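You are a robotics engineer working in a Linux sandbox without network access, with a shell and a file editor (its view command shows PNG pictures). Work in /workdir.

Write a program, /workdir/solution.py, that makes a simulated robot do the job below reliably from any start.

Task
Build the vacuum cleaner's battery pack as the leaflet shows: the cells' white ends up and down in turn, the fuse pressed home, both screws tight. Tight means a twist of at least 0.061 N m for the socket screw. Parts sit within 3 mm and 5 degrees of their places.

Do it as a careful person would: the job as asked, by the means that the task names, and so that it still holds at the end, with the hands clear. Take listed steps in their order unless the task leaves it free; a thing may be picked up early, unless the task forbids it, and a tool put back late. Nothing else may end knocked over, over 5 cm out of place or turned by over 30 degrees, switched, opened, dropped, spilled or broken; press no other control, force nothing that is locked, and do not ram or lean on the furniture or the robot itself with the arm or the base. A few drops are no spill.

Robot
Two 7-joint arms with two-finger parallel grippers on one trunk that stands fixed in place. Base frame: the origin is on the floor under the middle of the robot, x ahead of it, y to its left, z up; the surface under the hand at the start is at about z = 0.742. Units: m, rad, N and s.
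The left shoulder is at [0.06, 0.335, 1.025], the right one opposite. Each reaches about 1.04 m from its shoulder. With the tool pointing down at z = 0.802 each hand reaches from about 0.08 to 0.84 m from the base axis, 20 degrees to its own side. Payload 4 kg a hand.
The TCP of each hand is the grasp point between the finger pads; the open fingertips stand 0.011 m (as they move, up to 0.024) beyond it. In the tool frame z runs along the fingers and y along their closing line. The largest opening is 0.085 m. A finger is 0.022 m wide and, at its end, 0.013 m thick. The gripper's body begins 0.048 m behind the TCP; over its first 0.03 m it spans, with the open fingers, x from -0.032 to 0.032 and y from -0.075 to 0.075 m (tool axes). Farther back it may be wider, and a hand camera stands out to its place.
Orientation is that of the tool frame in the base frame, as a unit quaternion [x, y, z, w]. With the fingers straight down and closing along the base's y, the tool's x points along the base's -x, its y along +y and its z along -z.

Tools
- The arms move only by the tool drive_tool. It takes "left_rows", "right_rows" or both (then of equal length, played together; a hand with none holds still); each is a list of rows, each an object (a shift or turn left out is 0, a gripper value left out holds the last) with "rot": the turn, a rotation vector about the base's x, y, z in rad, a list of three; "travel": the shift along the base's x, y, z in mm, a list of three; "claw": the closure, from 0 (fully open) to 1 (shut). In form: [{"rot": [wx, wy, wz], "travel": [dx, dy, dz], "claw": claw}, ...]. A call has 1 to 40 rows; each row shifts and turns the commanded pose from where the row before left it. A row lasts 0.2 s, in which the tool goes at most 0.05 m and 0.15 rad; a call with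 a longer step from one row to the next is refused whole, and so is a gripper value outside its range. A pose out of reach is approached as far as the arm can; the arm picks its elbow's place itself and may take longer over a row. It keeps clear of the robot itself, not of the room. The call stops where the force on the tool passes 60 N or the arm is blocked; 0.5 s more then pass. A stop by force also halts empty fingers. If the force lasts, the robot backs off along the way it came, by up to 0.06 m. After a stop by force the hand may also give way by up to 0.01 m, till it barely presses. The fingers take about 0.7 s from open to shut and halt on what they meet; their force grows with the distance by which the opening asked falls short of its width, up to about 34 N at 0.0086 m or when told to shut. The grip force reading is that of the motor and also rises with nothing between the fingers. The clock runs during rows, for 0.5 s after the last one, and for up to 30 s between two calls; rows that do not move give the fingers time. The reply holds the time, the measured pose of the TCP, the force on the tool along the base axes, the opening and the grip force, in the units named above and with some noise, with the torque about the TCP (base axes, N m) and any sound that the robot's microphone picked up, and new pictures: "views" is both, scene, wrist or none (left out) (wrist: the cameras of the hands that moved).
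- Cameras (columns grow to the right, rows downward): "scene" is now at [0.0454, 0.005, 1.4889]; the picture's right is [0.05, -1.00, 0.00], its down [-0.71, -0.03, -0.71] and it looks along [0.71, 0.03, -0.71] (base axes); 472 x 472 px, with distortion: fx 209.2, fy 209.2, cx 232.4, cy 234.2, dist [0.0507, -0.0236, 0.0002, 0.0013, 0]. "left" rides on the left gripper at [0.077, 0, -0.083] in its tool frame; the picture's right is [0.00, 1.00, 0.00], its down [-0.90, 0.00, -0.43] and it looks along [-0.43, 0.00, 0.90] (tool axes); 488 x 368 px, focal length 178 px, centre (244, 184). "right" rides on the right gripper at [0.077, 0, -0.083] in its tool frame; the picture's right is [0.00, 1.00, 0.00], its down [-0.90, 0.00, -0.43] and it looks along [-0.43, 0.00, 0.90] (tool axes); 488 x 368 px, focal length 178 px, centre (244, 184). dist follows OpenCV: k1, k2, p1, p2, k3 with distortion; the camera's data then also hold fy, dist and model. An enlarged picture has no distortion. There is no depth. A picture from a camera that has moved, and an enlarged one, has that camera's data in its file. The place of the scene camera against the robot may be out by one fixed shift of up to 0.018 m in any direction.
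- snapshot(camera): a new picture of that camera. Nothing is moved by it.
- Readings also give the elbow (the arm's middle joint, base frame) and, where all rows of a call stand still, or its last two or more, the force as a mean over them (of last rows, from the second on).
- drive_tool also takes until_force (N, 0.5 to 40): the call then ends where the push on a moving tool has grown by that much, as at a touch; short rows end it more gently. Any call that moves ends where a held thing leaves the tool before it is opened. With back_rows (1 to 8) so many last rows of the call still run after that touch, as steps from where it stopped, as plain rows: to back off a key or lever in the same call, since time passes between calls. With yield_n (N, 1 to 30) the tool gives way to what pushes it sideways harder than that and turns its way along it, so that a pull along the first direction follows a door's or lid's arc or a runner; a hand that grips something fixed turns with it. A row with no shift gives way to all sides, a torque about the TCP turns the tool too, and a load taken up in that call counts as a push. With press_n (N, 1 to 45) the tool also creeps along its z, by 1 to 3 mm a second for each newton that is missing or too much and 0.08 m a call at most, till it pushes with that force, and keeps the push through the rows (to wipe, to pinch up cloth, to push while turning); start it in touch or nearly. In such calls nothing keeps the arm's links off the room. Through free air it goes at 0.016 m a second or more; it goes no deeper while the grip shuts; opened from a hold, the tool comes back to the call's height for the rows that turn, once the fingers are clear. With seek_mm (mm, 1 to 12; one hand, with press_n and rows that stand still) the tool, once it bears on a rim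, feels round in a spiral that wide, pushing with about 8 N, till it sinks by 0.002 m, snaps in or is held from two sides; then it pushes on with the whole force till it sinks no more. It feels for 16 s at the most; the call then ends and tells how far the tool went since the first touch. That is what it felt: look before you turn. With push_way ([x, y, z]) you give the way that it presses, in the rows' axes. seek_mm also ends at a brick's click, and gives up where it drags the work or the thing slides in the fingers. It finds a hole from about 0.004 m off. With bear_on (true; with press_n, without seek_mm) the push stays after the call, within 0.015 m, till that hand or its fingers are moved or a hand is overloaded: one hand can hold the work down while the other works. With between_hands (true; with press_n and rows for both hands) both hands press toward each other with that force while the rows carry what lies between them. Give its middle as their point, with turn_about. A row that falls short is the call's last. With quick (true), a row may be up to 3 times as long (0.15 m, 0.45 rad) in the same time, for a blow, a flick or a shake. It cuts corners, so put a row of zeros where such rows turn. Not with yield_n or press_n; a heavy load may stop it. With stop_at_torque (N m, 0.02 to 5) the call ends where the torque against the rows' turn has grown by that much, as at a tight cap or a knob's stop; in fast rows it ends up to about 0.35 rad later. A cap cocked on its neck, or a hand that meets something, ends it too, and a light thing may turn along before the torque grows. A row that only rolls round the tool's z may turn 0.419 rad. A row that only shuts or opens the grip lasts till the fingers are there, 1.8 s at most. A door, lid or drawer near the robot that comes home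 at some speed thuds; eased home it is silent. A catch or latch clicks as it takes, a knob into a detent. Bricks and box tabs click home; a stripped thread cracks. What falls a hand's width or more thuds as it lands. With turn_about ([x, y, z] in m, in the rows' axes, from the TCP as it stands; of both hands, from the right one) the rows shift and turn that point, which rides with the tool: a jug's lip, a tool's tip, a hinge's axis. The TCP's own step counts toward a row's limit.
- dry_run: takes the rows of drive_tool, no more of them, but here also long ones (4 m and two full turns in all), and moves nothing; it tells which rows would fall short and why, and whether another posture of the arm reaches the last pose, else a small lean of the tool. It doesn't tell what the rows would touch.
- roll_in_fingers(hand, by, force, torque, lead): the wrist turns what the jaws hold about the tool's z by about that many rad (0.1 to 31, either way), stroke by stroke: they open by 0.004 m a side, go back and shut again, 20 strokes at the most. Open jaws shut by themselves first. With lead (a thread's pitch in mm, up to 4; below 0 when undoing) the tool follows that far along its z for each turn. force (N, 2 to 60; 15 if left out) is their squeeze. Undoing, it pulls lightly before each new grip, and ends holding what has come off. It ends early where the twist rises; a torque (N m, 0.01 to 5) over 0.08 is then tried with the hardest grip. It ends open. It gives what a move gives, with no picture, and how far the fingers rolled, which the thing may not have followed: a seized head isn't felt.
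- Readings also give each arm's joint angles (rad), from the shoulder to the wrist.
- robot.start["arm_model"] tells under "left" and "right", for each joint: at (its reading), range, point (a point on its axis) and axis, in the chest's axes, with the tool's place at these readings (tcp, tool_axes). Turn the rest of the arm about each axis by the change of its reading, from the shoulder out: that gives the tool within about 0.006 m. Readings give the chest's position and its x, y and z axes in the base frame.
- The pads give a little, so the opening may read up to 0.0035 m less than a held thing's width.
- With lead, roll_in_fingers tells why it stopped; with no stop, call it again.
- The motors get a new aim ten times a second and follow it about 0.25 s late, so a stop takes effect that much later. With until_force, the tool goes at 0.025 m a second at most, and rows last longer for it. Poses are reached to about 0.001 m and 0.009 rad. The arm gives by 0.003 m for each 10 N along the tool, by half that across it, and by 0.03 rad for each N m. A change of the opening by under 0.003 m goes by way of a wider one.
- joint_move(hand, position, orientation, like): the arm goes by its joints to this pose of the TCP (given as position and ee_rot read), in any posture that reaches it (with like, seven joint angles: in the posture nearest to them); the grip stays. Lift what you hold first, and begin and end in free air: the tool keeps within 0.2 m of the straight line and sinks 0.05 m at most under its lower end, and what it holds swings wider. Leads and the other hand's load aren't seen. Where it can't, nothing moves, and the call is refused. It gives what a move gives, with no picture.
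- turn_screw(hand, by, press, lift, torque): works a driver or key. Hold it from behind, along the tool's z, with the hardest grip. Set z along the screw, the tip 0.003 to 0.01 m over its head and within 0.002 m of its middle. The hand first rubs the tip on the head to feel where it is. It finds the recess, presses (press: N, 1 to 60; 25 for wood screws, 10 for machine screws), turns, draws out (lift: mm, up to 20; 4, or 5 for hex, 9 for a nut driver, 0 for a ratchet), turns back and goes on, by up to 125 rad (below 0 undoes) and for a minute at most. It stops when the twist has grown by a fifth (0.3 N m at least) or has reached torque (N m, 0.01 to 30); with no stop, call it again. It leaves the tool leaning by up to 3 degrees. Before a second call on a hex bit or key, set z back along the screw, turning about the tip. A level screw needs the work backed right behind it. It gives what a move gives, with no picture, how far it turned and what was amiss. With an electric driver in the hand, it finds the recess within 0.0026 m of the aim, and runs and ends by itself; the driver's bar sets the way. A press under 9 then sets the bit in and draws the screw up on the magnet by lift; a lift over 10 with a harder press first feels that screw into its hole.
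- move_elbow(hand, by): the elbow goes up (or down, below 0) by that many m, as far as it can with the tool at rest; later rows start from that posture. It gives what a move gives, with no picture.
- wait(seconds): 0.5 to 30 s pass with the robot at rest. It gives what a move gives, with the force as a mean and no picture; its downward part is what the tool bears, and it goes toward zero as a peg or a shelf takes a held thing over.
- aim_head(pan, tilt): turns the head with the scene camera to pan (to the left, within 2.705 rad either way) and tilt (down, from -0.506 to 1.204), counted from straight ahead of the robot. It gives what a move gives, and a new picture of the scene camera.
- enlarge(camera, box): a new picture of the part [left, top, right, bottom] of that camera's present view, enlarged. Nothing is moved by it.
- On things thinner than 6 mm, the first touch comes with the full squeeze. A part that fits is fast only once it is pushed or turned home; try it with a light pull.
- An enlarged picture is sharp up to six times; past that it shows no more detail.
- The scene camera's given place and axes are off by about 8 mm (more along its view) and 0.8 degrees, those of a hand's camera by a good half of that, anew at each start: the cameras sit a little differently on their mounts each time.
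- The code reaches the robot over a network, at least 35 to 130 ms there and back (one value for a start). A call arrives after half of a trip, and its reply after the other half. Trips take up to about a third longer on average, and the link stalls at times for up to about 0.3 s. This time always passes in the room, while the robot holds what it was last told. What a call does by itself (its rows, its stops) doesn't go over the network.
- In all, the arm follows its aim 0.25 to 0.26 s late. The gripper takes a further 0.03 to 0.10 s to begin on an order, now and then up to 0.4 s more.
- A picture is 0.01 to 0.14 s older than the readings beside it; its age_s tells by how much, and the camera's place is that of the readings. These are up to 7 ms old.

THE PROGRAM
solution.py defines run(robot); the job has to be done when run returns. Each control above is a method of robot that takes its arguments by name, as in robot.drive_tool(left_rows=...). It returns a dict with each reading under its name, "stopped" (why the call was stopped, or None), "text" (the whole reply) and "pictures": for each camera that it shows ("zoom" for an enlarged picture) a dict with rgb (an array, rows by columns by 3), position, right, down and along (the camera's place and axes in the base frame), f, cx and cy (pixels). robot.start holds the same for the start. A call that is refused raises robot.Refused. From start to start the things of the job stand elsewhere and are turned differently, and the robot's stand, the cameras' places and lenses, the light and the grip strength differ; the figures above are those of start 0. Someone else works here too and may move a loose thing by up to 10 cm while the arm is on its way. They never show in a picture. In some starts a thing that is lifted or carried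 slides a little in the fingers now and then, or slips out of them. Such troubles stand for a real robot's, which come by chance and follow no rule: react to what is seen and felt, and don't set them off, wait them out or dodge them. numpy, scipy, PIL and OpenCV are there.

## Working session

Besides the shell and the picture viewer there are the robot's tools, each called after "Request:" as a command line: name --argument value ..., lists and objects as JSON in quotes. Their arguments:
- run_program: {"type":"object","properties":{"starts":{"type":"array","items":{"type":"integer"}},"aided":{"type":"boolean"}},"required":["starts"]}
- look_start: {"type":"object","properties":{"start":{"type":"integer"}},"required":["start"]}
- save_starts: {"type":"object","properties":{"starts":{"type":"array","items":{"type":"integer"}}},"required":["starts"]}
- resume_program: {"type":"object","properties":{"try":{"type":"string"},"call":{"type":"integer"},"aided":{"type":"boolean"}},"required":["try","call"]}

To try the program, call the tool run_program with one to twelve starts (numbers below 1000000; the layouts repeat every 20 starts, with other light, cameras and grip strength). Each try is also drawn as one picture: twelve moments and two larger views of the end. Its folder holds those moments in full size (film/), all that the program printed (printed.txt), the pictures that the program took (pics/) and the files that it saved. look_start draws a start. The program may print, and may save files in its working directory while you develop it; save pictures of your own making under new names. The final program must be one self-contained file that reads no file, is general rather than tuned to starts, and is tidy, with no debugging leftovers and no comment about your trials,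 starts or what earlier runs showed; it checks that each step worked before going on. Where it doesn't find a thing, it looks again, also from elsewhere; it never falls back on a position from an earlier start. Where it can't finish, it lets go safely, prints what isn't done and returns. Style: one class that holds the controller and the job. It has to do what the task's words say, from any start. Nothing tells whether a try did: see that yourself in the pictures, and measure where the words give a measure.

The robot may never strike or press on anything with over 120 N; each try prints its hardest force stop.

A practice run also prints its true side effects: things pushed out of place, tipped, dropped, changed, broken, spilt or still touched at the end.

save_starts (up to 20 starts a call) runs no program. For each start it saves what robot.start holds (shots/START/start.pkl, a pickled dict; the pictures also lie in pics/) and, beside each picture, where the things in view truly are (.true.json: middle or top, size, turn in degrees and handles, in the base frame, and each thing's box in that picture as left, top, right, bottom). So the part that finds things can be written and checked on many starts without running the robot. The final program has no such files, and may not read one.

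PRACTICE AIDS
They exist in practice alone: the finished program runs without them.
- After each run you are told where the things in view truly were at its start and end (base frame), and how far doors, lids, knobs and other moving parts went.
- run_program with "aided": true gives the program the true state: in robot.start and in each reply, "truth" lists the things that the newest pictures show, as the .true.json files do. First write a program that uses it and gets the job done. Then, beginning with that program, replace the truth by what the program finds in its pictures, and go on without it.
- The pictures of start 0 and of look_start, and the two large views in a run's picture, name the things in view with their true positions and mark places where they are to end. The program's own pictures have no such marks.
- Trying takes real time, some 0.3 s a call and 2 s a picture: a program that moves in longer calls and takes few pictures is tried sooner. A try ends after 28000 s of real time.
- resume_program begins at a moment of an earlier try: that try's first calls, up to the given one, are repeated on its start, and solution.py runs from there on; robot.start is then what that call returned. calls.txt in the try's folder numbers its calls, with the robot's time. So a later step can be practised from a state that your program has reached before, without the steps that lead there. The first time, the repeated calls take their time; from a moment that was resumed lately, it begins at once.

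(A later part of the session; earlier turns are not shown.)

```bash
cd /workdir; cat src/c_motion* src/d_vision*
```

```text
class BatteryPackJob:
    """Controls the robot through the whole job."""

    def __init__(self, robot):
        self.robot = robot
        self.readings = dict(robot.start)
        self.origin = np.array([0.0, 0.0, 742.0])
        self.mounts = {hand: CAMERA_MOUNT for hand in HANDS}
        self.reading_errors = {hand: [] for hand in HANDS}
        self.hues = {hand: np.zeros((160, 160)) for hand in HANDS}
        self.area = self.clutter = None
        self.places = {}
        self.first_places = {}
        self.load = None
        self.tried = None
        self.failures = Counter()
        self.done = set()

    # ---- moving the arms ----

    def send(self, control, **arguments):
        """Calls a control of the robot, and raises a setback where the load is lost or an arm is held up."""
        reply = getattr(self.robot, control)(**arguments)
        self.readings.update(reply)
        stop, load = reply['stopped'] or '', self.load
        if 'left the tool' in stop:
            self.readings.update(self.robot.wait(seconds=2))
        if load and not self.holds(load.hand, load.grasp):
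            self.places[load.name], self.load = at_height(load.name, self.carried(), 0), None
            raise Setback(f'the {load.name} has slipped out of the {load.hand} hand')
        if any(words in stop for words in ('left the tool', 'passed its limit', 'was blocked')):
            raise Setback(stop)
        return reply

    def pose(self, hand):
        error = np.median(self.reading_errors[hand] or [np.zeros(3)], axis=0)
        pose = shift(*np.array(self.readings[hand + '_position']) * 1000 - error - self.origin)
        pose[:3, :3] = Rotation.from_quat(self.readings[hand + '_ee_rot']).as_matrix()
        return pose

    def opening(self, hand):
        return self.readings[hand + '_width'] * 1000

    def holds(self, hand, grasp):
        return abs(self.opening(hand) - grasp.width) < min(3.5, 0.7 * grasp.width)

    def roll(self, hand):
        """How far the last joint is turned from the middle of its range, anticlockwise as seen from behind."""
        return -SIDE[hand] * self.readings[hand + '_joint angles'][6]

    def shoulder(self, hand):
        return np.array([60, 335 * SIDE[hand], 1025]) - self.origin

    def bearing(self, hand, point):
        """The direction in which a point lies from a shoulder."""
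        x, y = np.asarray(point)[:2] - self.shoulder(hand)[:2]
        return math.atan2(y, x)

    def stretch(self, hand, pose):
        return norm(carry(pose, [0, 0, -WRIST_LENGTH]) - self.shoulder(hand))

    @staticmethod
    def lean_and_yaw(pose):
        lean = swing([0, 0, -1], pose[:3, 2])
        upright = turn(*-lean) @ pose
        return lean, math.atan2(-upright[1, 0], -upright[0, 0])

    def upright(self, pose, point):
        """A pose at a point with the fingers straight down, turned like another pose."""
        return shift(*point) @ turn(z=self.lean_and_yaw(pose)[1]) @ DOWN

    def wrist_angles(self, hand, pose):
        """How far the wrist is bent, and rolled from the middle of its range, at a pose with the elbow up."""
        way = carry(pose, [0, 0, -WRIST_LENGTH]) - self.shoulder(hand)
        reach = norm(way)
        drop = math.acos(np.clip((FOREARM ** 2 + reach ** 2 - UPPER_ARM ** 2) / (2 * FOREARM * reach), -1, 1))
        x, y, z = (math.cos(drop) * way / reach + math.sin(drop) * unit(way * way[2] - [0, 0, reach ** 2])) @ pose[:3, :3]
        return math.acos(z), math.atan2(y, x)

    def strain(self, hand, pose):
        """A cost for a pose near the limits of an arm."""
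        stretch, (bend, twist) = self.stretch(hand, pose), self.wrist_angles(hand, pose)
        return (penalty(stretch, 690, 727) + penalty(stretch, 300, 258) + penalty(abs(twist), 2.3, 2.85)
                + penalty(bend, 0.4, 0.1) + penalty(bend, 1.8, 2.05))

    def hand_at(self, hand, point, twist=0.0):
        return shift(*point) @ turn(z=self.bearing(hand, point) + PI + twist) @ DOWN

    def within_reach(self, hand, pose):
        """The pose, leaned about the TCP as far as the arm needs to get there."""
        bearing = self.bearing(hand, pose[:3, 3])
        outward = np.array([math.sin(bearing), -math.cos(bearing), 0]) * 0.02
        for _ in range(30):
            stretch = self.stretch(hand, pose)
            if 265 < stretch < 722:
                break
            pose = turned_in_place(pose, outward if stretch > 500 else -outward)
        return pose

    def drive(self, paths, step=45, opening=None, **options):
        """Leads the hands through their lists of poses; gives the reason for a stop."""
        rows, sweep = {hand: [] for hand in paths}, 0.44 if options.get('quick') else 0.148
        for hand, path in paths.items():
            for start, goal in zip([self.pose(hand)] + path, path):
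                travel, rotation = step_between(start, goal)
                count = math.ceil(max(norm(travel) / step, norm(rotation) / sweep, 1e-6))
                rows[hand] += [{'travel': (travel / count).tolist(), 'rot': (rotation / count).tolist()}] * count
            if opening is not None:
                rows[hand][0] = dict(rows[hand][0], claw=max(0.0, 1 - opening / FULL_OPENING))
        length = max(map(len, rows.values()))
        for first in range(0, length, 40):
            part = {hand + '_rows': (rows[hand] + [{}] * length)[first:min(first + 40, length)] for hand in rows}
            stop = self.send('drive_tool', **part, **options)['stopped']
            if stop:
                return stop
        return None

    def move(self, hand, *path, **options):
        return self.drive({hand: list(path)}, **options)

    def settle(self, hand, goal, tolerance=0.4):
        """Takes out what the friction in the joints has left of the way to the goal."""
        for _ in range(4):
            pose = self.pose(hand)
            travel, rotation = step_between(pose, goal)
            if norm(travel) < tolerance and norm(rotation) < tolerance / 50:
                return
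            self.move(hand, shift(*travel * 0.8) @ turned_in_place(pose, rotation * 0.8))
        if norm(step_between(self.pose(hand), goal)[0]) > 4:
            raise Setback(f'the {hand} hand does not get to its place')

    def set_opening(self, hand, opening):
        self.send('drive_tool', **{hand + '_rows': [{'claw': max(0.0, 1 - opening / FULL_OPENING)}]})

    def raised(self, hand, pose):
        """The pose, lifted till the hand and its load pass over all that stands on the mat."""
        solids = gripper(FULL_OPENING) + gripper(0)
        if self.load and self.load.hand == hand:
            solids += placed(SHAPES[kind(self.load.name)], self.load.pose)
        tallest = 110 if self.load and self.load.name == 'driver' else 153
        return shift(z=max(0, tallest + 25 - carry(pose, corners(solids))[:, 2].min())) @ pose

    def route(self, hand, goal):
        """Poses that lead up, across and to above the goal, with the wrist within its range."""
        start = self.pose(hand)
        (lean, yaw), (goal_lean, goal_yaw) = self.lean_and_yaw(start), self.lean_and_yaw(goal)
        sweep = self.wrist_angles(hand, goal)[1] - self.roll(hand)
        sweep += self.bearing(hand, goal[:3, 3]) - self.bearing(hand, start[:3, 3])
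        sweep += wrap(goal_yaw - yaw - sweep)
        way = goal[:3, 3] - start[:3, 3]
        path = []
        for share in np.linspace(0, 1, 2 + int(max(abs(sweep) / 0.58, norm(way) / 180))):
            pose = shift(*start[:3, 3] + share * way) @ turn(*lean + share * (goal_lean - lean)) @ turn(z=yaw + share * sweep)
            path.append(self.within_reach(hand, self.raised(hand, pose @ DOWN)))
        return path

    def travel(self, hand, goal, **options):
        self.move(hand, *self.route(hand, goal), goal, **options)

    def feel(self, hand, goal, force=8, step=5):
        """Moves slowly towards the goal; tells whether the tool met something on the way."""
        return bool(self.move(hand, goal, step=step, until_force=force))

    def bear(self, hand, force, **options):
        """Has a hand that is in touch or nearly so push down with a force."""
        self.send('drive_tool', **{hand + '_rows': [{}] * 3}, press_n=force, push_way=[0, 0, -1], **options)

    def stand_by(self, hand, work=None):
        """Takes a hand to its own side, clear of where the other will work, and has it watch the base."""
        x, y = self.places['base'][:2, 3]
        room = 245 if work is None else max(245, SIDE[hand] * (work[1] - y) + 260)
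        goal = shift(x + STAGE / 2, y + SIDE[hand] * room, 290) @ turn(z=-SIDE[hand] * PI / 2) @ DOWN @ turn(y=-0.75)
        travel, rotation = step_between(self.pose(hand), goal)
        if SIDE[hand] * travel[1] > 15 or work is None and norm(travel) + 100 * norm(rotation) > 30:
            self.travel(hand, goal)

    def untangle(self, hand):
        """Brings an arm that stands in an unusual posture into the one that the routes count on."""
        usual = np.array([0.0, 0.3, 0.0, 1.5, 0.0, 1.3, 0.0])
        if np.abs(self.readings[hand + '_joint angles'] - usual)[:6].max() > 1.7:
            pose = self.hand_at(hand, [400, 335 * SIDE[hand], 380])
            self.move(hand, shift(*pose[:3, 3] - self.pose(hand)[:3, 3]) @ self.pose(hand))
            self.send('joint_move', hand=hand, position=((pose[:3, 3] + self.origin) / 1000).tolist(),
                      orientation=Rotation.from_matrix(pose[:3, :3]).as_quat().tolist(), like=usual.tolist())

    # ---- seeing ----

    def develop(self, hand, picture):
        """A view: the picture with its camera, and for each paint how likely each pixel shows it."""
        frame = shift(*picture['position'] * 1000 - self.origin)
        axes = np.column_stack([picture[axis] for axis in ('right', 'down', 'along')])
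        frame[:3, :3] = Rotation.from_matrix(axes).as_matrix()
        image = picture['rgb'].astype(np.float32) + 6
        red, green, blue = cv2.split(np.log(cv2.GaussianBlur(image, (0, 0), 0.9)))
        hue = np.stack([red - green, blue - green], -1)
        bluish = hue[(green > 4) & (hue[..., 1] > hue[..., 0] + 0.04)]
        self.hues[hand] += np.histogram2d(*bluish.T, 160, [[-0.4, 0.4]] * 2)[0]
        commonest = cv2.GaussianBlur(self.hues[hand], (0, 0), 2).argmax()
        hue -= (np.array(divmod(commonest, 160)) + 0.5) / 200 - 0.4
        green -= np.median(np.r_[green[norm(hue, axis=-1) < 0.04], np.full(3000, 4.7)])
        paints = {paint: 0 for paint in PAINTS}
        for paint, *tint, light, spread, light_spread in COLOURS:
            off = ((hue + COLOURS[0][1:3] - tint) ** 2).sum(-1) / spread ** 2 + ((green - light) / light_spread) ** 2
            paints[paint] += ((1 + off / 8) ** -5.5 / spread ** 2 / light_spread).astype(np.float32)
        paints['light'] += 1e4 * (image.min(-1) > 240)
        total = sum(paints.values()) + 1e-3
        paints = {paint: share / total for paint, share in paints.items()}
        usual = cv2.medianBlur(picture['rgb'][..., 1].copy(), 21) + 6.0
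        paints['metal'] = np.clip(np.abs(np.log(image[..., 1] / usual)) * 4 - 0.6, 1 - paints['mat'], 1).astype(np.float32)
        hands = placed(gripper(self.opening(hand))[3:], self.pose(hand))
        hands += placed(gripper(self.opening(OTHER[hand])), self.pose(OTHER[hand]))
        return SimpleNamespace(hand=hand, tool=frame @ inv(CAMERA_MOUNT), hands=hands, image=image, paints=paints,
                               focus=picture['f'], centre=np.array([picture['cx'], picture['cy']]) - 0.5)

    def look(self, hands, points=None):
        """A view from each of the hands at rest, enlarged to the points or else to all that the fingers leave free."""
        self.send('wait', seconds=0.5)
        views = []
        for hand in hands:
            box = CLEAR_OF_FINGERS
            if points is not None:
                seen = carry(inv(self.pose(hand) @ self.mounts[hand]), points)
                pixels = PICTURE_SIZE / 2 + FOCAL_LENGTH * seen[:, :2] / np.maximum(seen[:, 2:], 30)
                low, high = (np.clip(end, 0, PICTURE_SIZE) for end in (pixels.min(0), pixels.max(0)))
                half = PICTURE_SIZE / 2 * np.clip(((high - low + 24) / PICTURE_SIZE).max(), 1 / 6, 0.7)
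                middle = np.clip((low + high) / 2, half, PICTURE_SIZE - half)
                box = np.rint(np.r_[middle - half, middle + half]).astype(int).tolist()
            views.append(self.develop(hand, self.send('enlarge', camera=hand, box=box)['pictures']['zoom']))
            reading = np.array(self.readings[hand + '_position']) * 1000 - self.origin
            self.reading_errors[hand].append(reading - views[-1].tool[:3, 3])
        return views

    def camera(self, view):
        return view.tool @ self.mounts[view.hand]

    def project(self, view, points):
        seen = carry(inv(self.camera(view)), points)
        return view.centre + view.focus * seen[..., :2] / np.maximum(seen[..., 2:], 1)

    def rays(self, view, pixels):
        ways = np.column_stack([(pixels - view.centre) / view.focus, np.ones(len(pixels))])
        return unit(ways @ self.camera(view)[:3, :3].T)

    def calibrate(self, views):
        """Finds how the cameras sit on the hands, from the grid that is printed on the mat; tells whether all views agree."""
        lines = []
        for view in views:
            red = view.image[..., 0]
            ridge = cv2.GaussianBlur(red, (0, 0), 0.7) / cv2.GaussianBlur(red, (0, 0), 2) - 1
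            plain = cv2.erode(cv2.blur(view.paints['mat'], (7, 7)), np.ones((7, 7))) > 0.6
            rows, columns = np.nonzero(plain & (ridge > 0.02))
            lines.append((np.column_stack([columns, rows]), np.sqrt(np.minimum(ridge[rows, columns], 0.08) - 0.02)))

        def on_mat(guess):
            for hand, change in zip(HANDS, guess[3:].reshape(2, 6)):
                self.mounts[hand] = CAMERA_MOUNT @ shift(*change[:3]) @ turn(*change[3:] / 300)
            spots = []
            for view, (pixels, _) in zip(views, lines):
                eye, rays = self.camera(view)[:3, 3], self.rays(view, pixels)
                spots.append(eye - rays * eye[2] / rays[:, 2:] - self.places['base'][:3, 3])
            return carry(turn(z=guess[2] / 300), np.vstack(spots))[:, :2] - guess[:2]

        def misses(guess):
            return (on_mat(guess) + GRID_PITCH / 2) % GRID_PITCH - GRID_PITCH / 2

        guess = np.zeros(15)
        strength = np.concatenate([weights for _, weights in lines])
        guess[:2] = np.angle(strength @ np.exp(2j * PI * on_mat(guess) / GRID_PITCH)) * GRID_PITCH / 2 / PI
        for width in np.geomspace(9, 1, 16):
            off = misses(guess)
            slopes = np.stack([(wrap((misses(guess + step) - off) * 2 * PI / GRID_PITCH)).ravel()
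                               for step in np.eye(15) * 0.01], 1) * GRID_PITCH / 2 / PI / 0.01
            weights = (strength[:, None] ** 2 * np.exp(-0.5 * (off / width) ** 2)).ravel()
            guess -= 1.5 * np.linalg.solve(slopes.T * weights @ slopes + np.eye(15) * 0.01, slopes.T * weights @ off.ravel())
< truncated lines 277-317 >
...], pixels)
            sense = (inner == paint) * 1.0 - (outer == paint)
            evidence = evidence + np.maximum(sense[:, None] * (share[:, :-8] - share[:, 8:]), 0)
            showing -= 0.85 * (inner == paint) * share[:, [12, 20]].min(1)
        strength = change / (change + 2) * evidence * (colours[:, 8:, 0] * colours[:, :-8, 0] > 0)
        peaks = (change[:, 1:-1] >= change[:, :-2]) & (change[:, 1:-1] > change[:, 2:])
        rated = strength[:, 1:-1] * peaks * np.exp(-0.5 * (offsets[:, 5:-5] / np.maximum(span, 3 * pixel)) ** 2 * 3)
        rows, best = np.arange(len(points)), rated.argmax(1)
        before, at, after = (change[rows, best + k] for k in range(3))
        fine = np.clip((before - after) / (2 * (before - 2 * at + after) - 1e-6), -0.5, 0.5)
        clarity = np.minimum(strength[rows, best + 1] * peaks[rows, best] / 0.4, 1)
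        return offsets[rows, best + 5] + fine * pace[:, 0], clarity, showing, pixel[:, 0]

    def fit(self, shape, pose, views, others, slack, pivot=None, span=8.0):
        """Moves a shape until its outline lies on the edges in the views; gives its pose and the share that fits.

        The slack tells how far it may plausibly shift along and turn about the axes of the pivot.
        """
        if pivot is None:
            pivot = shift(*carry(pose, SHAPES[shape][0].corners.mean(0)))
        change, fitted = np.zeros(6), pose
        scenes = [(view, self.in_line(view, placed(SHAPES[shape], pose), others + view.hands)) for view in views]
        for width in np.r_[np.geomspace(span, 0.8, 6), 0.8]:
            solids = placed(SHAPES[shape], fitted)
            outlines = [(view, self.outline(view, solids, scene)) for view, scene in scenes]
            found = [(*line[:3], *self.edges(view, *line, width)) for view, line in outlines if len(line[0])]
            if not found:
                return pose, 0.0
            points, outward, paints, offsets, clarity, showing, pixel = map(np.concatenate, zip(*found))
            levers = np.hstack([outward @ pivot[:3, :3], np.cross(points - pivot[:3, 3], outward) @ pivot[:3, :3]])
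            step, prior, noise = np.zeros(6), np.array(slack, float) ** -2, 0.2 * width + 0.4 * pixel
            for _ in range(5):
                weights = clarity / (1 + ((offsets - levers @ step) / noise / 2) ** 2) ** 2 / noise ** 2 / 6
                step = np.linalg.solve(levers.T * weights @ levers + np.diag(prior), levers.T * weights @ offsets - prior * change)
            change += step
            fitted = pivot @ shift(*change[:3]) @ turn(*change[3:]) @ inv(pivot) @ pose
        agreed = showing * clarity * (np.abs(offsets - levers @ step) < 0.6 + 0.7 * pixel)
        overall = agreed.sum() / (showing.sum() + 5)
        groups = [paints == paint for paint in set(paints)] + list((outward @ fitted[:3, :3]).T ** 4)
        return fitted, (overall + min((agreed @ group + 4 * overall) / (showing @ group + 4) for group in groups)) / 2

    def best_fit(self, shape, poses, *arguments):
        """The best of the fits that begin at these poses."""
        best = None, -1
        for pose in poses:
            if best[1] < CLEAR_FIT:
                best = max(best, self.fit(shape, pose, *arguments), key=lambda result: result[1])
        return best

    def surroundings(self, *but):
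        """The solids of all things whose places are known."""
        return [body for name, pose in self.places.items() if name not in but
                for body in placed(SHAPES[kind(name)], pose)]

    def masks(self, views, solids):
        """For each view, an image that is 0 where the solids show and 1 elsewhere."""
        masks = [np.ones(view.image.shape[:2], np.float32) for view in views]
        for (view, mask), body in itertools.product(zip(views, masks), solids):
            corners = self.project(view, body.corners).clip(-5000, 5000)
            cv2.fillConvexPoly(mask, cv2.convexHull(corners.round().astype(np.int32)), 0)
        return masks

    def from_above(self, view, image, area, height):
        """An image of a view as a map of an area (its two corners) at a height."""
        frame = inv(self.camera(view)) @ shift(*area[0], height)
        lens = np.array([[view.focus, 0, view.centre[0]], [0, view.focus, view.centre[1]], [0, 0, 1]])
        return cv2.warpPerspective(image, lens @ frame[:3, [1, 0, 3]] * [MAP_PITCH, MAP_PITCH, 1],
                                   np.rint((area[1] - area[0])[::-1] / MAP_PITCH).astype(int),
                                   flags=cv2.WARP_INVERSE_MAP | cv2.INTER_LINEAR)

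    def chart(self, views, masks, paint, area, height):
        """Two maps: how much the views agree on a paint at a height, and how well they see each place."""
        total = sum(self.from_above(view, np.dstack([view.paints[paint] * mask, mask]), area, height)
                    for view, mask in zip(views, masks))
        return total[..., 0] / (total[..., 1] + 0.15), total[..., 1] / (total[..., 1] + 0.15)

    def candidates(self, shape, views, hidden, area, rests):
        """The likeliest poses of a shape with their scores, by the paints that it would show from above."""
        masks, found = self.masks(views, hidden), []
        for rest in rests:
            solids = placed(SHAPES[shape], rest)
            half = int(max(norm(body.corners[:, :2], axis=1).max() for body in solids) / MAP_PITCH) + 6
            spots = np.mgrid[-half:half + 1, -half:half + 1, 100:101].reshape(3, -1).T * MAP_PITCH
            first, depth = (result.reshape(2 * half + 1, -1)
                            for result in cast(solids, spots, np.tile([0, 0, -1], (len(spots), 1))))
            paints = np.array([body.paint for body in solids] + ['mat'])[first]
            paints[(first >= 0) & (solids[0].paint == 'metal')] = 'metal'
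            shares = {paint: np.sqrt(np.mean(paints == paint)) for paint in set(paints.flat) - {'mat'}}
            charts = {paint: self.chart(views, masks, paint, area, np.mean(100 * MAP_PITCH - depth[paints == paint]))
                      for paint in shares}
            agreed, seen = charts[max(shares, key=shares.get)]
            body = (first >= 0).astype(np.float32)
            ring = cv2.dilate(body, np.ones((9, 9))) - cv2.dilate(body, np.ones((3, 3)))

            def mean_under(chart, stamp, yaw):
                stamp = cv2.warpAffine(stamp.astype(np.float32), cv2.getRotationMatrix2D((half, half), yaw, 1), stamp.shape)
                return cv2.filter2D(chart, -1, stamp / stamp.sum(), borderType=cv2.BORDER_CONSTANT)

            yaws = np.arange(0, 360 / (SYMMETRY.get(shape, 1) if abs(rest[2, 2]) > 0.9 else 1), min(15, 220 / half))
            scores = []
            for yaw in yaws:
                matches = [share * mean_under(charts[paint][0] ** 2, paints == paint, yaw) for paint, share in shares.items()]
                match = np.sqrt(np.abs(sum(matches) * matches[np.argmax(list(shares.values()))]))
                scores.append(match * mean_under(seen - agreed, ring, yaw) ** 2 / (mean_under(seen, body, yaw) + 0.2))
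            scores = np.array(scores) / math.sqrt(sum(shares.values()) * max(shares.values()))
            for _ in range(4):
                turned, *spot = np.unravel_index(scores.argmax(), scores.shape)
                pose = shift(*area[0] + np.array(spot) * MAP_PITCH) @ turn(z=math.radians(yaws[turned])) @ rest
                found.append((scores.max(), pose))
                rows, columns = (slice(max(index - half // 2, 0), index + half // 2 + 1) for index in spot)
                scores[np.cos(np.radians(yaws - yaws[turned])) > 0, rows, columns] = 0
        return sorted(found, key=lambda entry: -entry[0])

    def find(self, name, views, area, rests=RESTING, hints=()):
        """Searches an area of the mat for a thing; gives its likely poses with their quality, the best first."""
        shape, others = kind(name), self.surroundings(name)
        candidates = self.candidates(shape, views, others, area, rests[shape])[:5]
        top = candidates[0][0] + 1e-6
        results = []
        for score, pose in [entry for entry in candidates if entry[0] > top / 2] + [(1.2 * top, hint) for hint in hints]:
            pose, quality = self.fit(shape, pose, views, others, LEVEL)
            results.append((quality * (score / top) ** 0.3, quality, pose))
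        return [(pose, quality) for _, quality, pose in sorted(results, key=lambda entry: -entry[0])]

    def find_fallen(self, name, views, area, hints):
        """The pose and quality of a thing that may lie any way up, on top of other things or leaning on them."""
        shape, others = kind(name), self.surroundings(name)
        alike = self.surroundings(name, *[other for other in self.places if kind(other) != shape])

        def rated(start, slack=TILTED):
            pose, quality = self.fit(shape, start, views, others, slack)
            solids = placed(SHAPES[shape], pose)
            quality -= 0.04 * max(0, -2 - corners(solids)[:, 2].min())
            count = sum(len(self.outline(view, solids, others + view.hands)[0]) for view in views)
            return SimpleNamespace(pose=pose, quality=quality, evidence=(quality - 0.45) * count)

        found = [rated(hint) for hint in hints]
        for rise in RISES:
            hidden = alike + [body for body in others if body.corners[:, 2].max() > rise + 3]
            for rest in ANY_WAY[shape]:
                candidates = self.candidates(shape, views, hidden, area, [shift(z=rise) @ rest])
                found += [rated(pose) for score, pose in candidates[:2] if score > 0.12]
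            best = max(found, key=lambda result: result.quality)
            if best.quality > CLEAR_FIT:
                break
        ground = best.pose @ inv(nearest_rest(shape, best.pose))
        found = [best] + [rated(ground @ way @ rest) for rest in ANY_WAY[shape] for way in ways(2)]
        best = max(found, key=lambda result: result.evidence)
        rest = nearest_rest(shape, best.pose)
        found = [best] + [rated(best.pose @ inv(rest) @ jolt @ rest) for jolt in JOLTS]
        best = max(found, key=lambda result: result.quality)
        ground = best.pose @ inv(rest)
        level = rated(shift(*ground[:2, 3]) @ heading(ground) @ rest, LEVEL)
        best = level if level.quality > best.quality - 0.04 else best
        return best.pose, best.quality

    def overview(self, middle, twists):
        """Views from both hands, which turn above the two halves of the work area."""
        views = []
        for twist in twists:
            spots = {hand: self.hand_at(hand, np.r_[middle + [0, 205 * SIDE[hand]], 250], twist * SIDE[hand]) for hand in HANDS}
            self.drive({hand: self.route(hand, spot @ turn(y=-0.26)) for hand, spot in spots.items()})
            views += self.look(HANDS)
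        return views

    def close_views(self, name, pose, stances):
        """Views of the place where a thing is thought to be, with the hand turned and shifted as the stances say."""
        body = extent(name, pose)
        middle = np.r_[body.mean(0)[:2], (240 if self.load else 190) + 0.8 * body[:, 2].max()]
        hand = 'left' if middle[1] > self.places['base'][1, 3] - 30 else 'right'
        self.stand_by(OTHER[hand], middle)
        views = []
        for twist, *offset in stances:
            self.travel(hand, self.within_reach(hand, self.hand_at(hand, middle, twist) @ shift(*offset)))
            views += self.look([hand])
        return views

    def recognise(self, name, pose, hints=()):
        """Looks for a thing near a pose from four sides. If it is there, notes its place and gives the views."""
        views = self.close_views(name, pose, [(0, -35, -45), (0, -35, 45)])
        found, quality = self.find(name, views, pose[:2, 3] + NEARBY, ANY_WAY, [pose])[0]
        middle = found if quality > FAIR_FIT else pose
        views += self.close_views(name, middle, [(-2.1, 10), (2.1, 10)])
        found, quality = self.fit(kind(name), found, views, self.surroundings(name), LEVEL)
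        if quality < CLEAR_FIT or not any(np.allclose(found[2], rest[2], atol=0.3) for rest in RESTING[kind(name)]):
            found, quality = self.find_fallen(name, views, middle[:2, 3] + NEARBY, [found, pose, *hints])
        if quality < GOOD_FIT:
            return []
        self.places[name] = found
        return views

    def locate(self, name, hints=()):
        """Looks for a thing where it was last, and then all over the work area; gives the views that show it."""
        if views := self.recognise(name, self.places[name], hints):
            return views
        for ahead, twists in ((50, (2.25, 0.75, -0.75, -2.25)), (0, (-1.5, 0, 1.5, 2.7))):
            views = self.overview(self.places['base'][:2, 3] + [ahead, 0], twists)
            for pose, _ in self.find(name, views, self.area, ANY_WAY)[:3]:
                if views := self.recognise(name, pose):
                    return views
        raise Setback(f'the {name} is nowhere to be seen')

    def find_base(self):
        """Finds the base in its jig and calibrates the cameras; gives views of all around it."""
        for middle in ((450, 50), (400, -100), (400, 200)):
            views = self.overview(np.array(middle), [2.25])
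            area = middle + np.array([[-220, -300], [220, 300]])
            self.places = {'base': self.candidates('jig', views, [], area, RESTING['jig'])[0][1]}
            views = self.overview(self.places['base'][:2, 3] + [50, 0], (2.25, 0.75, -0.75, -2.25))
            if self.calibrate(views):
                jig, quality = self.fit('jig', self.places['base'], views, self.surroundings(), LEVEL, span=12)
                self.places['jig'] = jig
                self.places['base'], _ = self.best_fit(
                    'base', [jig @ way for way in ways(2)], views, self.surroundings('base'), LEVEL, None, 2)
                if quality > GOOD_FIT:
                    return views
        raise Setback('the base is nowhere to be seen')

    def survey(self, _):
        """Finds the base, the loose parts and the fixtures around them."""
        for hand in HANDS:
            self.untangle(hand)
        views = self.find_base()
        self.area = WORK_AREA + self.places['base'][:2, 3]
        self.places['stand'] = self.find('stand', views, self.area)[0][0]
        self.places['driver'] = self.places['stand'] @ RESTING['driver'][0]
        for name in ('hood', 'board'):
            self.places[name] = self.find(name, views, self.area)[0][0]
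            views += self.locate(name)
        for name in ['upper carrier', 'lower carrier', *CELLS, 'fuse', *SCREWS]:
            self.places[name], quality = self.find(name, views, self.area)[0]
            if quality < GOOD_FIT:
                self.locate(name)
        self.places.update(zip(CELLS, sorted((self.places[name] for name in CELLS), key=lambda pose: -pose[1, 3])))
        self.chart_clutter(views)
```

```bash
cd /workdir; sed -n 84,135p src/d_vision.py; echo ......; sed -n 352,370p src/d_vision.py; cat src/e_plan.py
```

```text
        guess[:2] = np.angle(strength @ np.exp(2j * PI * on_mat(guess) / GRID_PITCH)) * GRID_PITCH / 2 / PI
        for width in np.geomspace(9, 1, 16):
            off = misses(guess)
            slopes = np.stack([(wrap((misses(guess + step) - off) * 2 * PI / GRID_PITCH)).ravel()
                               for step in np.eye(15) * 0.01], 1) * GRID_PITCH / 2 / PI / 0.01
            weights = (strength[:, None] ** 2 * np.exp(-0.5 * (off / width) ** 2)).ravel()
            guess -= 1.5 * np.linalg.solve(slopes.T * weights @ slopes + np.eye(15) * 0.01, slopes.T * weights @ off.ravel())
        return np.mean(np.abs(misses(guess)).min(1) < 1.5) > 0.6

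    def in_line(self, view, solids, others):
        """Those of the other solids that show close to the solids in a view."""
        pixels = self.project(view, corners(solids))
        low, high = pixels.min(0) - 25, pixels.max(0) + 25
        spreads = [self.project(view, body.corners) for body in others]
        return [body for body, spread in zip(others, spreads) if (spread.max(0) > low).all() and (spread.min(0) < high).all()]

    def outline(self, view, solids, others):
        """The points where the solids should stand out in a view, with the way out and the paints on both sides."""
        eye = self.camera(view)[:3, 3]
        solids = [body for body in solids if not edge_on(body, eye)]
        points, directions, faces = (np.concatenate([getattr(body, field) for body in solids])
                                     for field in ('points', 'directions', 'faces'))
        owners = np.repeat(np.arange(len(solids)), [len(body.points) for body in solids])
        facing = np.einsum('nfk,nk->nf', faces, eye - points) > 0
        pixels = self.project(view, points)
        keep = (facing[:, 0] != facing[:, 1]) & ((pixels > 4) & (pixels < PICTURE_SIZE - 5)).all(1)
        points, owners = points[keep], owners[keep]
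        outward = unit(np.cross(directions[keep], points - eye))
        outward *= np.sign((outward * faces[keep].sum(1)).sum(1, keepdims=True))
        scene = solids + others
        inner, _ = cast(scene, eye, unit(points - 0.3 * outward - eye))
        outer, reach = cast(scene, eye, unit(points + 1.0 * outward - eye))
        paints = np.array([body.paint for body in scene] + ['mat'])
        keep = (inner == owners) & (reach > norm(points - eye, axis=1) - 4) & (paints[inner] != paints[outer])
        return points[keep], outward[keep], paints[inner][keep], paints[outer][keep]

    def edges(self, view, points, outward, inner, outer, span):
        """How far out from each outline point the edge lies, how clearly it shows, and whether it can show at all."""
        pixel = norm(points - self.camera(view)[:3, 3], axis=1, keepdims=True) / view.focus
        pace = np.maximum(span / 12, 0.7 * pixel)
        offsets = np.arange(-16, 17) * pace
        pixels = self.project(view, points[:, None] + offsets[..., None] * outward[:, None])
        colours = sample(view.image, pixels)
        change = norm(colours[:, 5:-3] - colours[:, 3:-5], axis=-1) / np.sqrt(colours[:, 4:-4].sum(-1) + 50)
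        evidence = np.where(np.isin(inner, ('metal', 'light')) | (outer == 'metal'), 0.5, 0.15)[:, None]
        showing = np.ones(len(points))
        for paint in set(PAINTS) & {*inner, *outer}:
            share = sample(view.paints[paint], pixels)
            sense = (inner == paint) * 1.0 - (outer == paint)
            evidence = evidence + np.maximum(sense[:, None] * (share[:, :-8] - share[:, 8:]), 0)
            showing -= 0.85 * (inner == paint) * share[:, [12, 20]].min(1)
        strength = change / (change + 2) * evidence * (colours[:, 8:, 0] * colours[:, :-8, 0] > 0)
......
            self.untangle(hand)
        views = self.find_base()
        self.area = WORK_AREA + self.places['base'][:2, 3]
        self.places['stand'] = self.find('stand', views, self.area)[0][0]
        self.places['driver'] = self.places['stand'] @ RESTING['driver'][0]
        for name in ('hood', 'board'):
            self.places[name] = self.find(name, views, self.area)[0][0]
            views += self.locate(name)
        for name in ['upper carrier', 'lower carrier', *CELLS, 'fuse', *SCREWS]:
            self.places[name], quality = self.find(name, views, self.area)[0]
            if quality < GOOD_FIT:
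                self.locate(name)
        self.places.update(zip(CELLS, sorted((self.places[name] for name in CELLS), key=lambda pose: -pose[1, 3])))
        self.chart_clutter(views)

    # ---- planning ----

    def chart_clutter(self, views):
        """Maps the fixtures on the mat as low things, and all that stands behind the mat as a steep slope."""
        mat = np.max([self.from_above(view, cv2.blur(view.paints['mat'], (3, 3)), self.area, 4) for view in views], axis=0)
        mat = cv2.morphologyEx(np.uint8(mat > 0.5), cv2.MORPH_OPEN, np.ones((3, 3)))
        loose = [body for name in self.loose() for body in placed(SHAPES[kind(name)], self.places[name])]
        mat |= cv2.dilate(np.uint8(self.heights(loose) > 0), np.ones((9, 9)))
        behind = np.maximum.accumulate(cv2.morphologyEx(mat, cv2.MORPH_OPEN, np.ones((11, 11)))[::-1])[::-1] == 0
        behind[:len(behind) * 3 // 5] = False
        self.clutter = np.maximum(9.0 * (mat == 0), np.minimum(behind.cumsum(0) * MAP_PITCH * 2.5, 270))

    def loose(self):
        return [name for name in self.places if kind(name) in GRASPS and ('install', name) not in self.done]

    def cells_of_map(self, points):
        cells = np.rint((points[:, :2] - self.area[0]) / MAP_PITCH).astype(np.int32)
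        return cells.clip(0, np.rint((self.area[1] - self.area[0]) / MAP_PITCH).astype(np.int32) - 1)

    def heights(self, solids):
        heights = np.zeros(np.rint((self.area[1] - self.area[0]) / MAP_PITCH).astype(int), np.float32)
        for body in sorted(solids, key=lambda body: body.corners[:, 2].max()):
            cv2.fillConvexPoly(heights, cv2.convexHull(self.cells_of_map(body.corners)[:, ::-1].copy()), body.corners[:, 2].max())
        return heights

    def relief(self, *but):
        """Maps of the heights of everything but these things, each with a wider margin than the last."""
        heights = np.maximum(self.clutter, self.heights(self.surroundings(*but)))
        return np.array([cv2.dilate(heights, cv2.getStructuringElement(cv2.MORPH_ELLIPSE, (size, size))) for size in (1, 3, 5, 11)])

    def crowding(self, relief, points):
        """A cost for points that are inside of something or close to it."""
        rows, columns = self.cells_of_map(points).T
        return (relief[:, rows, columns] - points[:, 2]).max(1).clip(0, 5) @ [30, 5, 1.2, 0.3]

    def options(self, name, poses, rise, relief, picking=False):
        """For each hand and grasp that can hold a part at one of the poses, the cheapest of these."""
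        best = {}
        for pose, (index, grasp) in itertools.product(poses, enumerate(GRASPS[kind(name)])):
            tool = pose @ (grasp.entry if picking else grasp.pose)
            turning_a_screw = name == 'driver' and pose[2, 3] > 100
            strains = {hand: max(self.strain(hand, tool), self.strain(hand, shift(z=rise) @ tool)) for hand in HANDS}
            if tool[2, 2] > (-0.99 if turning_a_screw else -0.3) or min(strains.values()) == math.inf:
                continue
            shared = grasp.cost + 5 * (1 + tool[2, 2]) + self.crowding(relief, carry(tool, grasp.points))
            if picking:
                shared += self.crowding(relief, carry(tool, LINE_OF_SIGHT)) / 20
            for hand, strain in strains.items():
                crossing = max(0, SIDE[hand] * (self.places['base'][1, 3] - tool[1, 3])) / 40
                cost = shared + strain + crossing - SIDE[hand] * tool[1, 0] / 2 + 8 * self.failures[name, hand, index]
                if cost < getattr(best.get((hand, index)), 'cost', math.inf):
                    best[hand, index] = SimpleNamespace(cost=cost, hand=hand, index=index, grasp=grasp, pose=pose,
                                                        twist=self.wrist_angles(hand, tool)[1])
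        return list(best.values())

    def meeting(self, pick, put):
        """Where a part is passed from hand to hand, with the hands leaning alike to both sides, and the cost of that."""
        left, right = (option.grasp for option in sorted((pick, put), key=lambda option: option.hand))
        across = unit(right.pose[:3, 2] - left.pose[:3, 2])
        ahead = unit(np.cross(across, 0.01 * left.pose[:3, 0] - left.pose[:3, 2] - right.pose[:3, 2]))
        pose = shift()
        pose[:3, :3] = ahead, across, np.cross(ahead, across)
        middle = carry(pose, (left.pose[:3, 3] + right.pose[:3, 3]) / 2)
        lowest = min(carry(pose @ grasp.pose, grasp.points)[:, 2].min() for grasp in (left, right))
        pose = shift(*self.places['base'][:2, 3] + [75, 0] - middle[:2], 178 - lowest) @ pose
        cost = penalty(gap(left.solids, carry(inv(left.pose) @ right.pose, right.points)).min(), 8, 0.5)
        for option in (pick, put):
            tool = pose @ option.grasp.pose
            cost += self.strain(option.hand, tool) + abs(self.wrist_angles(option.hand, tool)[1] - option.twist) / 2
        return pose, cost

    def plan(self, name, goals, rise, without=None):
        """The cheapest way to bring a part to one of the goals, with one hand or from one hand to the other."""
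        relief = self.relief(name, without, *[other for other in self.loose() if kind(other) == kind(name) == 'cell'])
        if self.load:
            picks, covered = [self.load.option], -self.load.option.cost
        else:
            picks = self.options(name, [self.places[name]], 30, relief, picking=True)
            body = carry(self.places[name], cloud(SHAPES[kind(name)]))
            body[:, 2] = max(body[:, 2].max(), 9)
            covered = self.crowding(relief, body)
        best = SimpleNamespace(cost=math.inf)
        pairs = [(covered + pick.cost + put.cost + 25 * (pick.hand != put.hand), pick, put)
                 for pick, put in itertools.product(picks, self.options(name, goals, rise, relief))
                 if pick.hand != put.hand or pick.index == put.index]
        for cost, pick, put in sorted(pairs, key=lambda pair: pair[0])[:400]:
            if cost < best.cost:
                meeting, extra = self.meeting(pick, put) if pick.hand != put.hand else (None, abs(pick.twist - put.twist) / 2)
                if cost + extra < best.cost:
                    best = SimpleNamespace(cost=cost + extra, pick=pick, put=put, meeting=meeting)
        return best

    def free_places(self, name):
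        """Poses on the mat at which a part would be out of the way."""
        shape = kind(name)
        taken = np.uint8(self.clutter > 0) | cv2.dilate(np.uint8(self.heights(self.surroundings(name)) > 0), np.ones((31, 31)))
        room = cv2.distanceTransform(np.pad(1 - taken, 1), cv2.DIST_L2, 5)[1:-1, 1:-1]
        spots = np.mgrid[-80:231:15, -200:381:15].reshape(2, -1).T + self.places['base'][:2, 3]
        if self.load:
            hand = self.load.hand
            spots = spots[[self.strain(hand, self.hand_at(hand, [*spot, 60])) < 3 for spot in spots]]
        rest = nearest_rest(shape, self.load.option.pose if self.load else self.places[name])
        found = []
        for way in ways(8):
            body = carry(way @ rest, cloud(SHAPES[shape]))[::7, :2]
            rooms = np.array([room[tuple(self.cells_of_map(body + spot).T)].min() for spot in spots])
            for _ in range(3):
                found.append((rooms.max(), shift(*spots[rooms.argmax()]) @ way @ rest))
                rooms[norm(spots - spots[rooms.argmax()], axis=1) < 70] = 0
        return [pose for _, pose in sorted(found, key=lambda entry: -entry[0])[:12]]
```

```bash
cd /workdir; cat src/f_handle.py src/g_job.py
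```

```text
    # ---- handling parts ----

    def grip(self, name, option):
        """Closes a hand on a part, which becomes the load."""
        hand, grasp = option.hand, option.grasp
        self.set_opening(hand, 0)
        if not self.holds(hand, grasp):
            raise Setback(f'the {hand} hand closed on {self.opening(hand):.0f} mm, which is not the {name}')
        self.load = SimpleNamespace(name=name, hand=hand, grasp=grasp, option=option, pose=inv(grasp.pose))

    def carried(self):
        """The pose of the load."""
        return self.pose(self.load.hand) @ self.load.pose

    def let_go(self, hand, opening):
        """Opens a hand and draws it back from what it held."""
        self.set_opening(hand, opening)
        self.move(hand, self.within_reach(hand, self.pose(hand) @ shift(z=-50)), step=20)

    def hover_distance(self, name, grasp):
        """How far a hand has to draw back from a grasp for its fingertips to be clear of the part."""
        return 38 - extent(name, inv(grasp.pose))[:, 2].min()

    def pick(self, name, option):
        """Checks from close by that a part is where it is expected, and takes it."""
        hand, grasp = option.hand, option.grasp
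        self.stand_by(OTHER[hand], self.places[name][:2, 3])
        hover = self.within_reach(hand, self.places[name] @ grasp.entry @ shift(z=-self.hover_distance(name, grasp)))
        self.travel(hand, self.within_reach(hand, shift(z=max(0, 115 - hover[2, 3])) @ hover), opening=grasp.opening)
        if hover[2, 3] < 115 and self.feel(hand, hover, force=12):
            raise Setback(f'something is in the way to the {name}')
        shape, expected = kind(name), self.places[name]
        views = self.look([hand], extent(name, expected))
        starts = [expected @ turn(z=yaw) for yaw in ((0, 0.26, -0.26) if name == 'driver' else (0,))]
        pose, quality = self.best_fit(shape, starts, views, self.surroundings(name), LEVEL)
        if quality < (FAIR_FIT + 0.05 if shape in ('cell', 'driver') else GOOD_FIT):
            raise Setback(f'the {name} is not where it was')
        self.places[name] = pose
        self.first_places.setdefault(name, pose)
        hover = pose @ grasp.entry @ shift(z=12 - self.hover_distance(name, grasp))
        self.move(hand, hover, step=15)
        self.settle(hand, hover)
        self.feel(hand, pose @ grasp.entry)
        if norm(step_between(self.pose(hand), pose @ grasp.entry)[0]) > 4:
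            raise Setback(f'the fingers do not get around the {name}')
        self.settle(hand, pose @ grasp.entry, 0.6)
        self.grip(name, option)
        del self.places[name]
        self.move(hand, self.within_reach(hand, shift(z=45) @ self.pose(hand)), step=12)

    def measure_hold(self, least=FAIR_FIT):
        """Sees with both cameras how the part lies in the fingers, and gives these views."""
        load, shape = self.load, kind(self.load.name)
        body = extent(shape, self.carried())
        views = self.look(HANDS, np.vstack([body, body - [0, 0, 12]]))
        tool = views[HANDS.index(load.hand)].tool
        pivot = tool @ shift(z=tip_length(load.grasp.width) - 5)
        starts = [tool @ shift(x, 0, z) @ load.pose for x, z in SLIDES]
        slack = [3, 0.3, 6, 0.02, 0.03 if shape == 'screw' else 0.1, 0.2 if shape == 'driver' else 0.02]
        pose, quality = self.best_fit(shape, starts, views, self.surroundings(), slack, pivot, 6)
        if quality < least:
            raise Setback(f'the {load.name} does not lie in the fingers as it should')
        load.pose = inv(tool) @ pose
        return views

    def hand_over(self, meeting, option):
        """Passes the part to the other hand, which takes it with another grasp."""
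        load, taker, grasp = self.load, option.hand, option.grasp
        self.stand_by(taker)
        self.travel(load.hand, meeting @ load.grasp.pose)
        self.travel(taker, self.within_reach(taker, meeting @ grasp.pose @ shift(z=-120)), opening=grasp.opening)
        hover = shift(z=-self.hover_distance(load.name, grasp) - 25)
        self.move(taker, meeting @ grasp.pose @ hover, step=25)
        self.measure_hold()
        goal = self.carried() @ grasp.pose
        self.move(taker, goal @ hover @ shift(z=33), step=15)
        self.settle(taker, goal @ hover @ shift(z=33), 0.7)
        if self.feel(taker, goal):
            raise Setback(f'the {taker} hand does not get around the {load.name}')
        self.settle(taker, goal, 0.6)
        self.grip(load.name, option)
        self.let_go(load.hand, load.grasp.opening + 10)

    def fetch(self, name, goals, rise=30, tidy=2):
        """Gets a part into a hand that can take it to one of the goals, and gives that goal."""
        plan = self.plan(name, goals, rise)
        if tidy and not self.load and plan.cost > 50:
            costs = {other: self.plan(name, goals, rise, other).cost + 25 for other in BULKY if other in self.loose() and other != name}
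            if name != 'driver' or self.places[name][2, 2] < 0.5:
                costs[name] = self.plan(name, self.free_places(name), 30).cost + 62
            if costs and min(costs.values()) < plan.cost:
                self.set_aside(min(costs, key=costs.get))
                return self.fetch(name, goals, rise, tidy - 1)
        if plan.cost > 200:
            raise Setback(f'there is no way to handle the {name}')
        self.tried = name, plan.pick.hand, plan.pick.index
        if not self.load:
            self.pick(name, plan.pick)
        if plan.meeting is not None:
            self.hand_over(plan.meeting, plan.put)
        return plan.put.pose

    def bring_over(self, goal, height):
        """Measures the hold beside the goal, and brings the part over the goal with its lowest point at a height."""
        load = self.load
        at_pack = abs(goal[1, 3] - self.places['base'][1, 3]) < 100
        self.stand_by(OTHER[load.hand], None if at_pack else goal[:2, 3])
        over = at_height(load.name, goal, height)
        self.travel(load.hand, self.within_reach(load.hand, shift(STAGE) @ over @ inv(load.pose)))
        self.measure_hold(GOOD_FIT if load.name in ('upper carrier', 'board') else FAIR_FIT)
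        self.move(load.hand, self.within_reach(load.hand, over @ inv(load.pose)), step=30)

    def height_over(self, goal):
        """How far the part in the hand is above a goal."""
        return self.carried()[2, 3] - goal[2, 3]

    def insert(self, goal):
        """Lowers the part into its seat and lets go of it there. Where it catches, it is tried a little to the side."""
        load = self.load
        entry, force, seek = FITTING[kind(load.name)][:3]
        for nudge in NUDGES:
            if not any(nudge):
                self.bring_over(goal, 120)
            tool = goal @ shift(*nudge) @ inv(load.pose)
            if not self.feel(load.hand, shift(z=entry + 3) @ tool):
                self.settle(load.hand, shift(z=entry + 3) @ tool)
                if entry < 20 or not self.feel(load.hand, shift(z=6) @ tool, force):
                    self.feel(load.hand, shift(z=-3) @ tool, force, step=2)
                self.bear(load.hand, force)
                if seek and entry - 4 < self.height_over(goal) < entry + 3:
                    self.bear(load.hand, force + 1, seek_mm=seek)
                    self.bear(load.hand, force)
            if self.height_over(goal) < 2.5:
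                self.release(goal)
                return
            self.move(load.hand, shift(z=max(3, entry + 3 - self.height_over(goal))) @ self.pose(load.hand), step=10)
        raise Setback(f'the {load.name} does not go into its place')

    def release(self, pose):
        load, self.load = self.load, None
        self.places[load.name] = pose
        self.let_go(load.hand, load.grasp.opening)

    def set_aside(self, name):
        """Lays a part down on a free spot of the mat."""
        goal = self.fetch(name, self.free_places(name), tidy=0)
        hand = self.load.hand
        self.stand_by(OTHER[hand], goal[:2, 3])
        self.travel(hand, self.within_reach(hand, shift(z=35) @ goal @ inv(self.load.pose)))
        self.feel(hand, shift(z=-12) @ goal @ inv(self.load.pose), force=5, step=3)
        self.release(goal)

    def press(self, hand, point, force):
        """Presses on a point with shut fingers; gives how far above it they were held up."""
        pose = self.pose(hand)
        spot = self.within_reach(hand, self.upright(pose, point + [0, 0, tip_length(0)]))
        self.move(hand, shift(*spot[:3, 3] - pose[:3, 3] + [0, 0, 22]) @ pose, shift(z=22) @ spot, step=20)
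        self.set_opening(hand, 0)
        self.feel(hand, shift(z=-6 - force / 3) @ spot, force, step=3)
        self.bear(hand, force)
        height = self.pose(hand)[2, 3] - spot[2, 3]
        self.move(hand, shift(z=25) @ spot, step=20)
        return height

    # ---- the job ----

    def seat(self, name):
        """The pose that a part has in the finished pack."""
        shape = kind(name)
        if shape == 'cell':
            number = int(name[-1])
            upright = shift(z=2) if number % 2 else shift(z=67) @ turn(x=PI)
            return self.places['lower carrier'] @ shift(POCKETS[number - 1]) @ upright
        if shape == 'upper carrier':
            strays = [carry(self.places[cell], [0, 0, 32.5]) - carry(self.seat(cell), [0, 0, 32.5]) for cell in CELLS]
            return shift(*np.mean(strays, axis=0)[:2]) @ self.places['lower carrier'] @ shift(z=60.4)
        if shape == 'screw':
            return self.places['hood'] @ shift(POSTS[SCREWS.index(name)], 0, 81)
        below, place = {'lower carrier': ('base', shift(z=4)), 'board': ('upper carrier', shift(z=10.3)),
                        'fuse': ('board', shift(FUSE_SLOT, 0, 2)), 'hood': ('base', shift(z=10))}[shape]
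        return self.places[below] @ place

    def install(self, name):
        """Puts a part into the pack and checks by touch or by sight that it sits there."""
        shape, seat = kind(name), self.seat(name)
        entry, _, _, point, force = FITTING[shape]
        goal = self.fetch(name, [seat @ way for way in ways(PLACINGS.get(shape, 1))], max(entry + 5, 30))
        hand = self.load.hand
        self.insert(goal)
        self.places[name] = shift(z=-3 * (shape == 'screw')) @ seat
        if point and all(abs(self.press(hand, carry(seat, point), share * force)) > 2 for share in (1, 1.5)):
            raise Setback(f'the {name} does not sit at its height')
        self.done.add(('install', name))
        self.check_pack(hand)
        if ('install', name) not in self.done:
            raise Setback(f'the {name} is not to be seen in its place')

    def check_pack(self, hand):
        """Looks at the newest kind of parts in the pack and notes their exact places, or that they are still to do."""
        names = [name for name in PARTS if ('install', name) in self.done]
        names = [name for name in names if kind(name) == kind(names[-1])]
        body = np.vstack([extent(name, self.places[name]) for name in names])
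        pose = self.pose(hand)
        spot = self.upright(pose, [body[:, 0].mean() - STAGE, body[:, 1].mean(), max(body[:, 2].max(), 70) + 85])
        self.move(hand, self.within_reach(hand, shift(z=max(0, spot[2, 3] - pose[2, 3])) @ pose),
                  self.within_reach(hand, spot), opening=60)
        views = self.look(HANDS, body)
        for name in names:
            pose, quality = self.fit(kind(name), self.places[name], views, self.surroundings(name), IN_PACK, span=3)
            if quality > GOOD_FIT:
                self.places[name] = pose
            elif name in CELLS + SCREWS and ('tighten', name) not in self.done:
                self.done.remove(('install', name))

    def spin(self, angle, **options):
        """Turns the screwdriver anticlockwise about its shaft; tells whether it was stopped on the way."""
        tool, axis = self.pose(self.load.hand), shift(*self.carried()[:2, 3])
        steps = np.linspace(0, angle, 2 + int(abs(angle) / 0.44))[1:]
        return bool(self.move(self.load.hand, *[axis @ turn(z=step) @ inv(axis) @ tool for step in steps], **options))

    def stroke(self, angle):
        """Bears on the screw and turns it clockwise; tells whether the twist has risen."""
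        return self.spin(-angle, press_n=SCREW_PRESS, push_way=[0, 0, -1], stop_at_torque=TWIST)

    def aim(self, name, nudge, height):
        """Looks at the bit and a screw, and holds the screwdriver upright at a height over the middle of its head."""
        views = self.measure_hold()
        driver = self.carried()
        others = self.surroundings(name) + placed(SHAPES['driver'], driver)
        screw, quality = self.fit('screw', self.places[name], views, others, IN_HOLE, span=2)
        if quality > FAIR_FIT:
            self.places[name] = screw
        goal = shift(*self.places[name][:2, 3] + nudge, height) @ heading(driver)
        self.settle(self.load.hand, goal @ inv(self.load.pose), 0.3)

    def bit_height(self, name):
        """How high the bit is while it bears on a screw; raises a setback where it is down beside the head."""
        if self.carried()[2, 3] < HOOD_TOP + 0.7:
            self.measure_hold()
        if self.carried()[2, 3] < HOOD_TOP + 0.7:
            raise Setback(f'the bit does not meet the {name}')
        return self.carried()[2, 3]

    def draw_out(self, height):
        """Takes the strain off the bit, so that it does not bind in the recess, and lifts it to a height."""
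        hand = self.load.hand
        self.feel(hand, shift(z=-3) @ self.pose(hand), force=2)
        self.spin(0.05)
        self.settle(hand, shift(z=height - self.carried()[2, 3]) @ self.pose(hand))

    def tighten(self, name):
        """Turns a screw in, stroke by stroke, till its head is down, the twist rises twice and the bit has come free."""
        height = HOOD_TOP + 14
        over_head = shift(*self.places[name][:2, 3], height)
        self.bring_over(self.fetch('driver', [over_head @ way for way in ways(8)], 3), height + 12)
        hand = self.load.hand
        for nudge in [(0, 0)] * 8 + NUDGES:
            self.spin(2.9 - self.roll(hand), quick=True)
            self.aim(name, nudge, height)
            self.bear(hand, SCREW_PRESS)
            self.bit_height(name)
            tight = self.stroke(5 * PI / 3) and self.roll(hand) > -1.9 and self.stroke(0.55)
            height = self.bit_height(name) + 4.5
            self.draw_out(height)
            if tight and height < HOOD_TOP + 9 and not self.spin(-0.5, stop_at_torque=TWIST):
                self.move(hand, shift(z=20) @ self.pose(hand), step=10)
                return
        raise Setback(f'the {name} does not get tight')

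    def stow(self, name):
        """Puts the screwdriver back into its stand, turned as it was."""
        if self.load or norm(step_between(self.places[name], self.places['stand'])[0]) > 15:
            self.locate('stand')
            home = shift(*self.places['stand'][:2, 3]) @ heading(self.first_places[name]) @ RESTING[name][0]
            self.insert(self.fetch(name, [home], 45))

    def free_hands(self):
        """Draws the hands back from where they are, and puts down what they hold."""
        load = self.load
        for hand in HANDS:
            if not load or load.hand != hand:
                self.let_go(hand, min(FULL_OPENING, self.opening(hand) + 8 * (self.readings[hand + '_finger_force'] > 8)))
        if load:
            self.move(load.hand, self.within_reach(load.hand, self.raised(load.hand, self.pose(load.hand))), step=20)
            (self.stow if load.name == 'driver' else self.set_aside)(load.name)

    def recover(self):
        """After a setback: frees the hands, finds the part again that was being handled, and looks at the pack."""
        self.free_hands()
        if self.tried:
            name = self.tried[0]
            self.failures[self.tried] += 1
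            if name in self.loose():
                self.locate(name, [self.seat(name)] if name in PARTS else [])
            if ('install', PARTS[0]) in self.done:
                self.stand_by('left')
                self.travel('right', self.within_reach('right', self.hand_at('right', self.places['base'][:3, 3] + [0, 0, 220])))
                self.check_pack('right')

    def withdraw(self):
        """Takes both hands clear of the work. A load that could not be put down properly is lowered till it rests."""
        if self.load:
            hand = self.load.hand
            self.feel(hand, shift(z=-self.pose(hand)[2, 3]) @ self.pose(hand), force=5)
            self.release(self.carried())
        for hand in HANDS:
            self.stand_by(hand)

    @staticmethod
    def attempt(action, *arguments):
        """Tells whether an action went through, and prints the trouble where it did not."""
        try:
            action(*arguments)
        except Exception as trouble:
            print(f'Setback in {" ".join([action.__name__, *arguments])}: {trouble}')
            return False
        return True

    def run(self):
        """Takes the steps in their order. A step that fails is begun anew, a few times over."""
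        setbacks, going_well = Counter(), True
        while (to_do := [step for step in STEPS if step not in self.done]) and setbacks[to_do[0]] < TRIES:
            action, name = step = to_do[0]
            going_well = (going_well or self.attempt(self.recover)) and self.attempt(getattr(self, action), name)
            if going_well:
                self.done.add(step)
            else:
                setbacks[step] += 1
        self.attempt(self.free_hands)
        self.attempt(self.withdraw)
        print('Not done: ' + ', '.join(map(' '.join, to_do)) if to_do else 'The battery pack is built.')


def run(robot):
    BatteryPackJob(robot).run()
```

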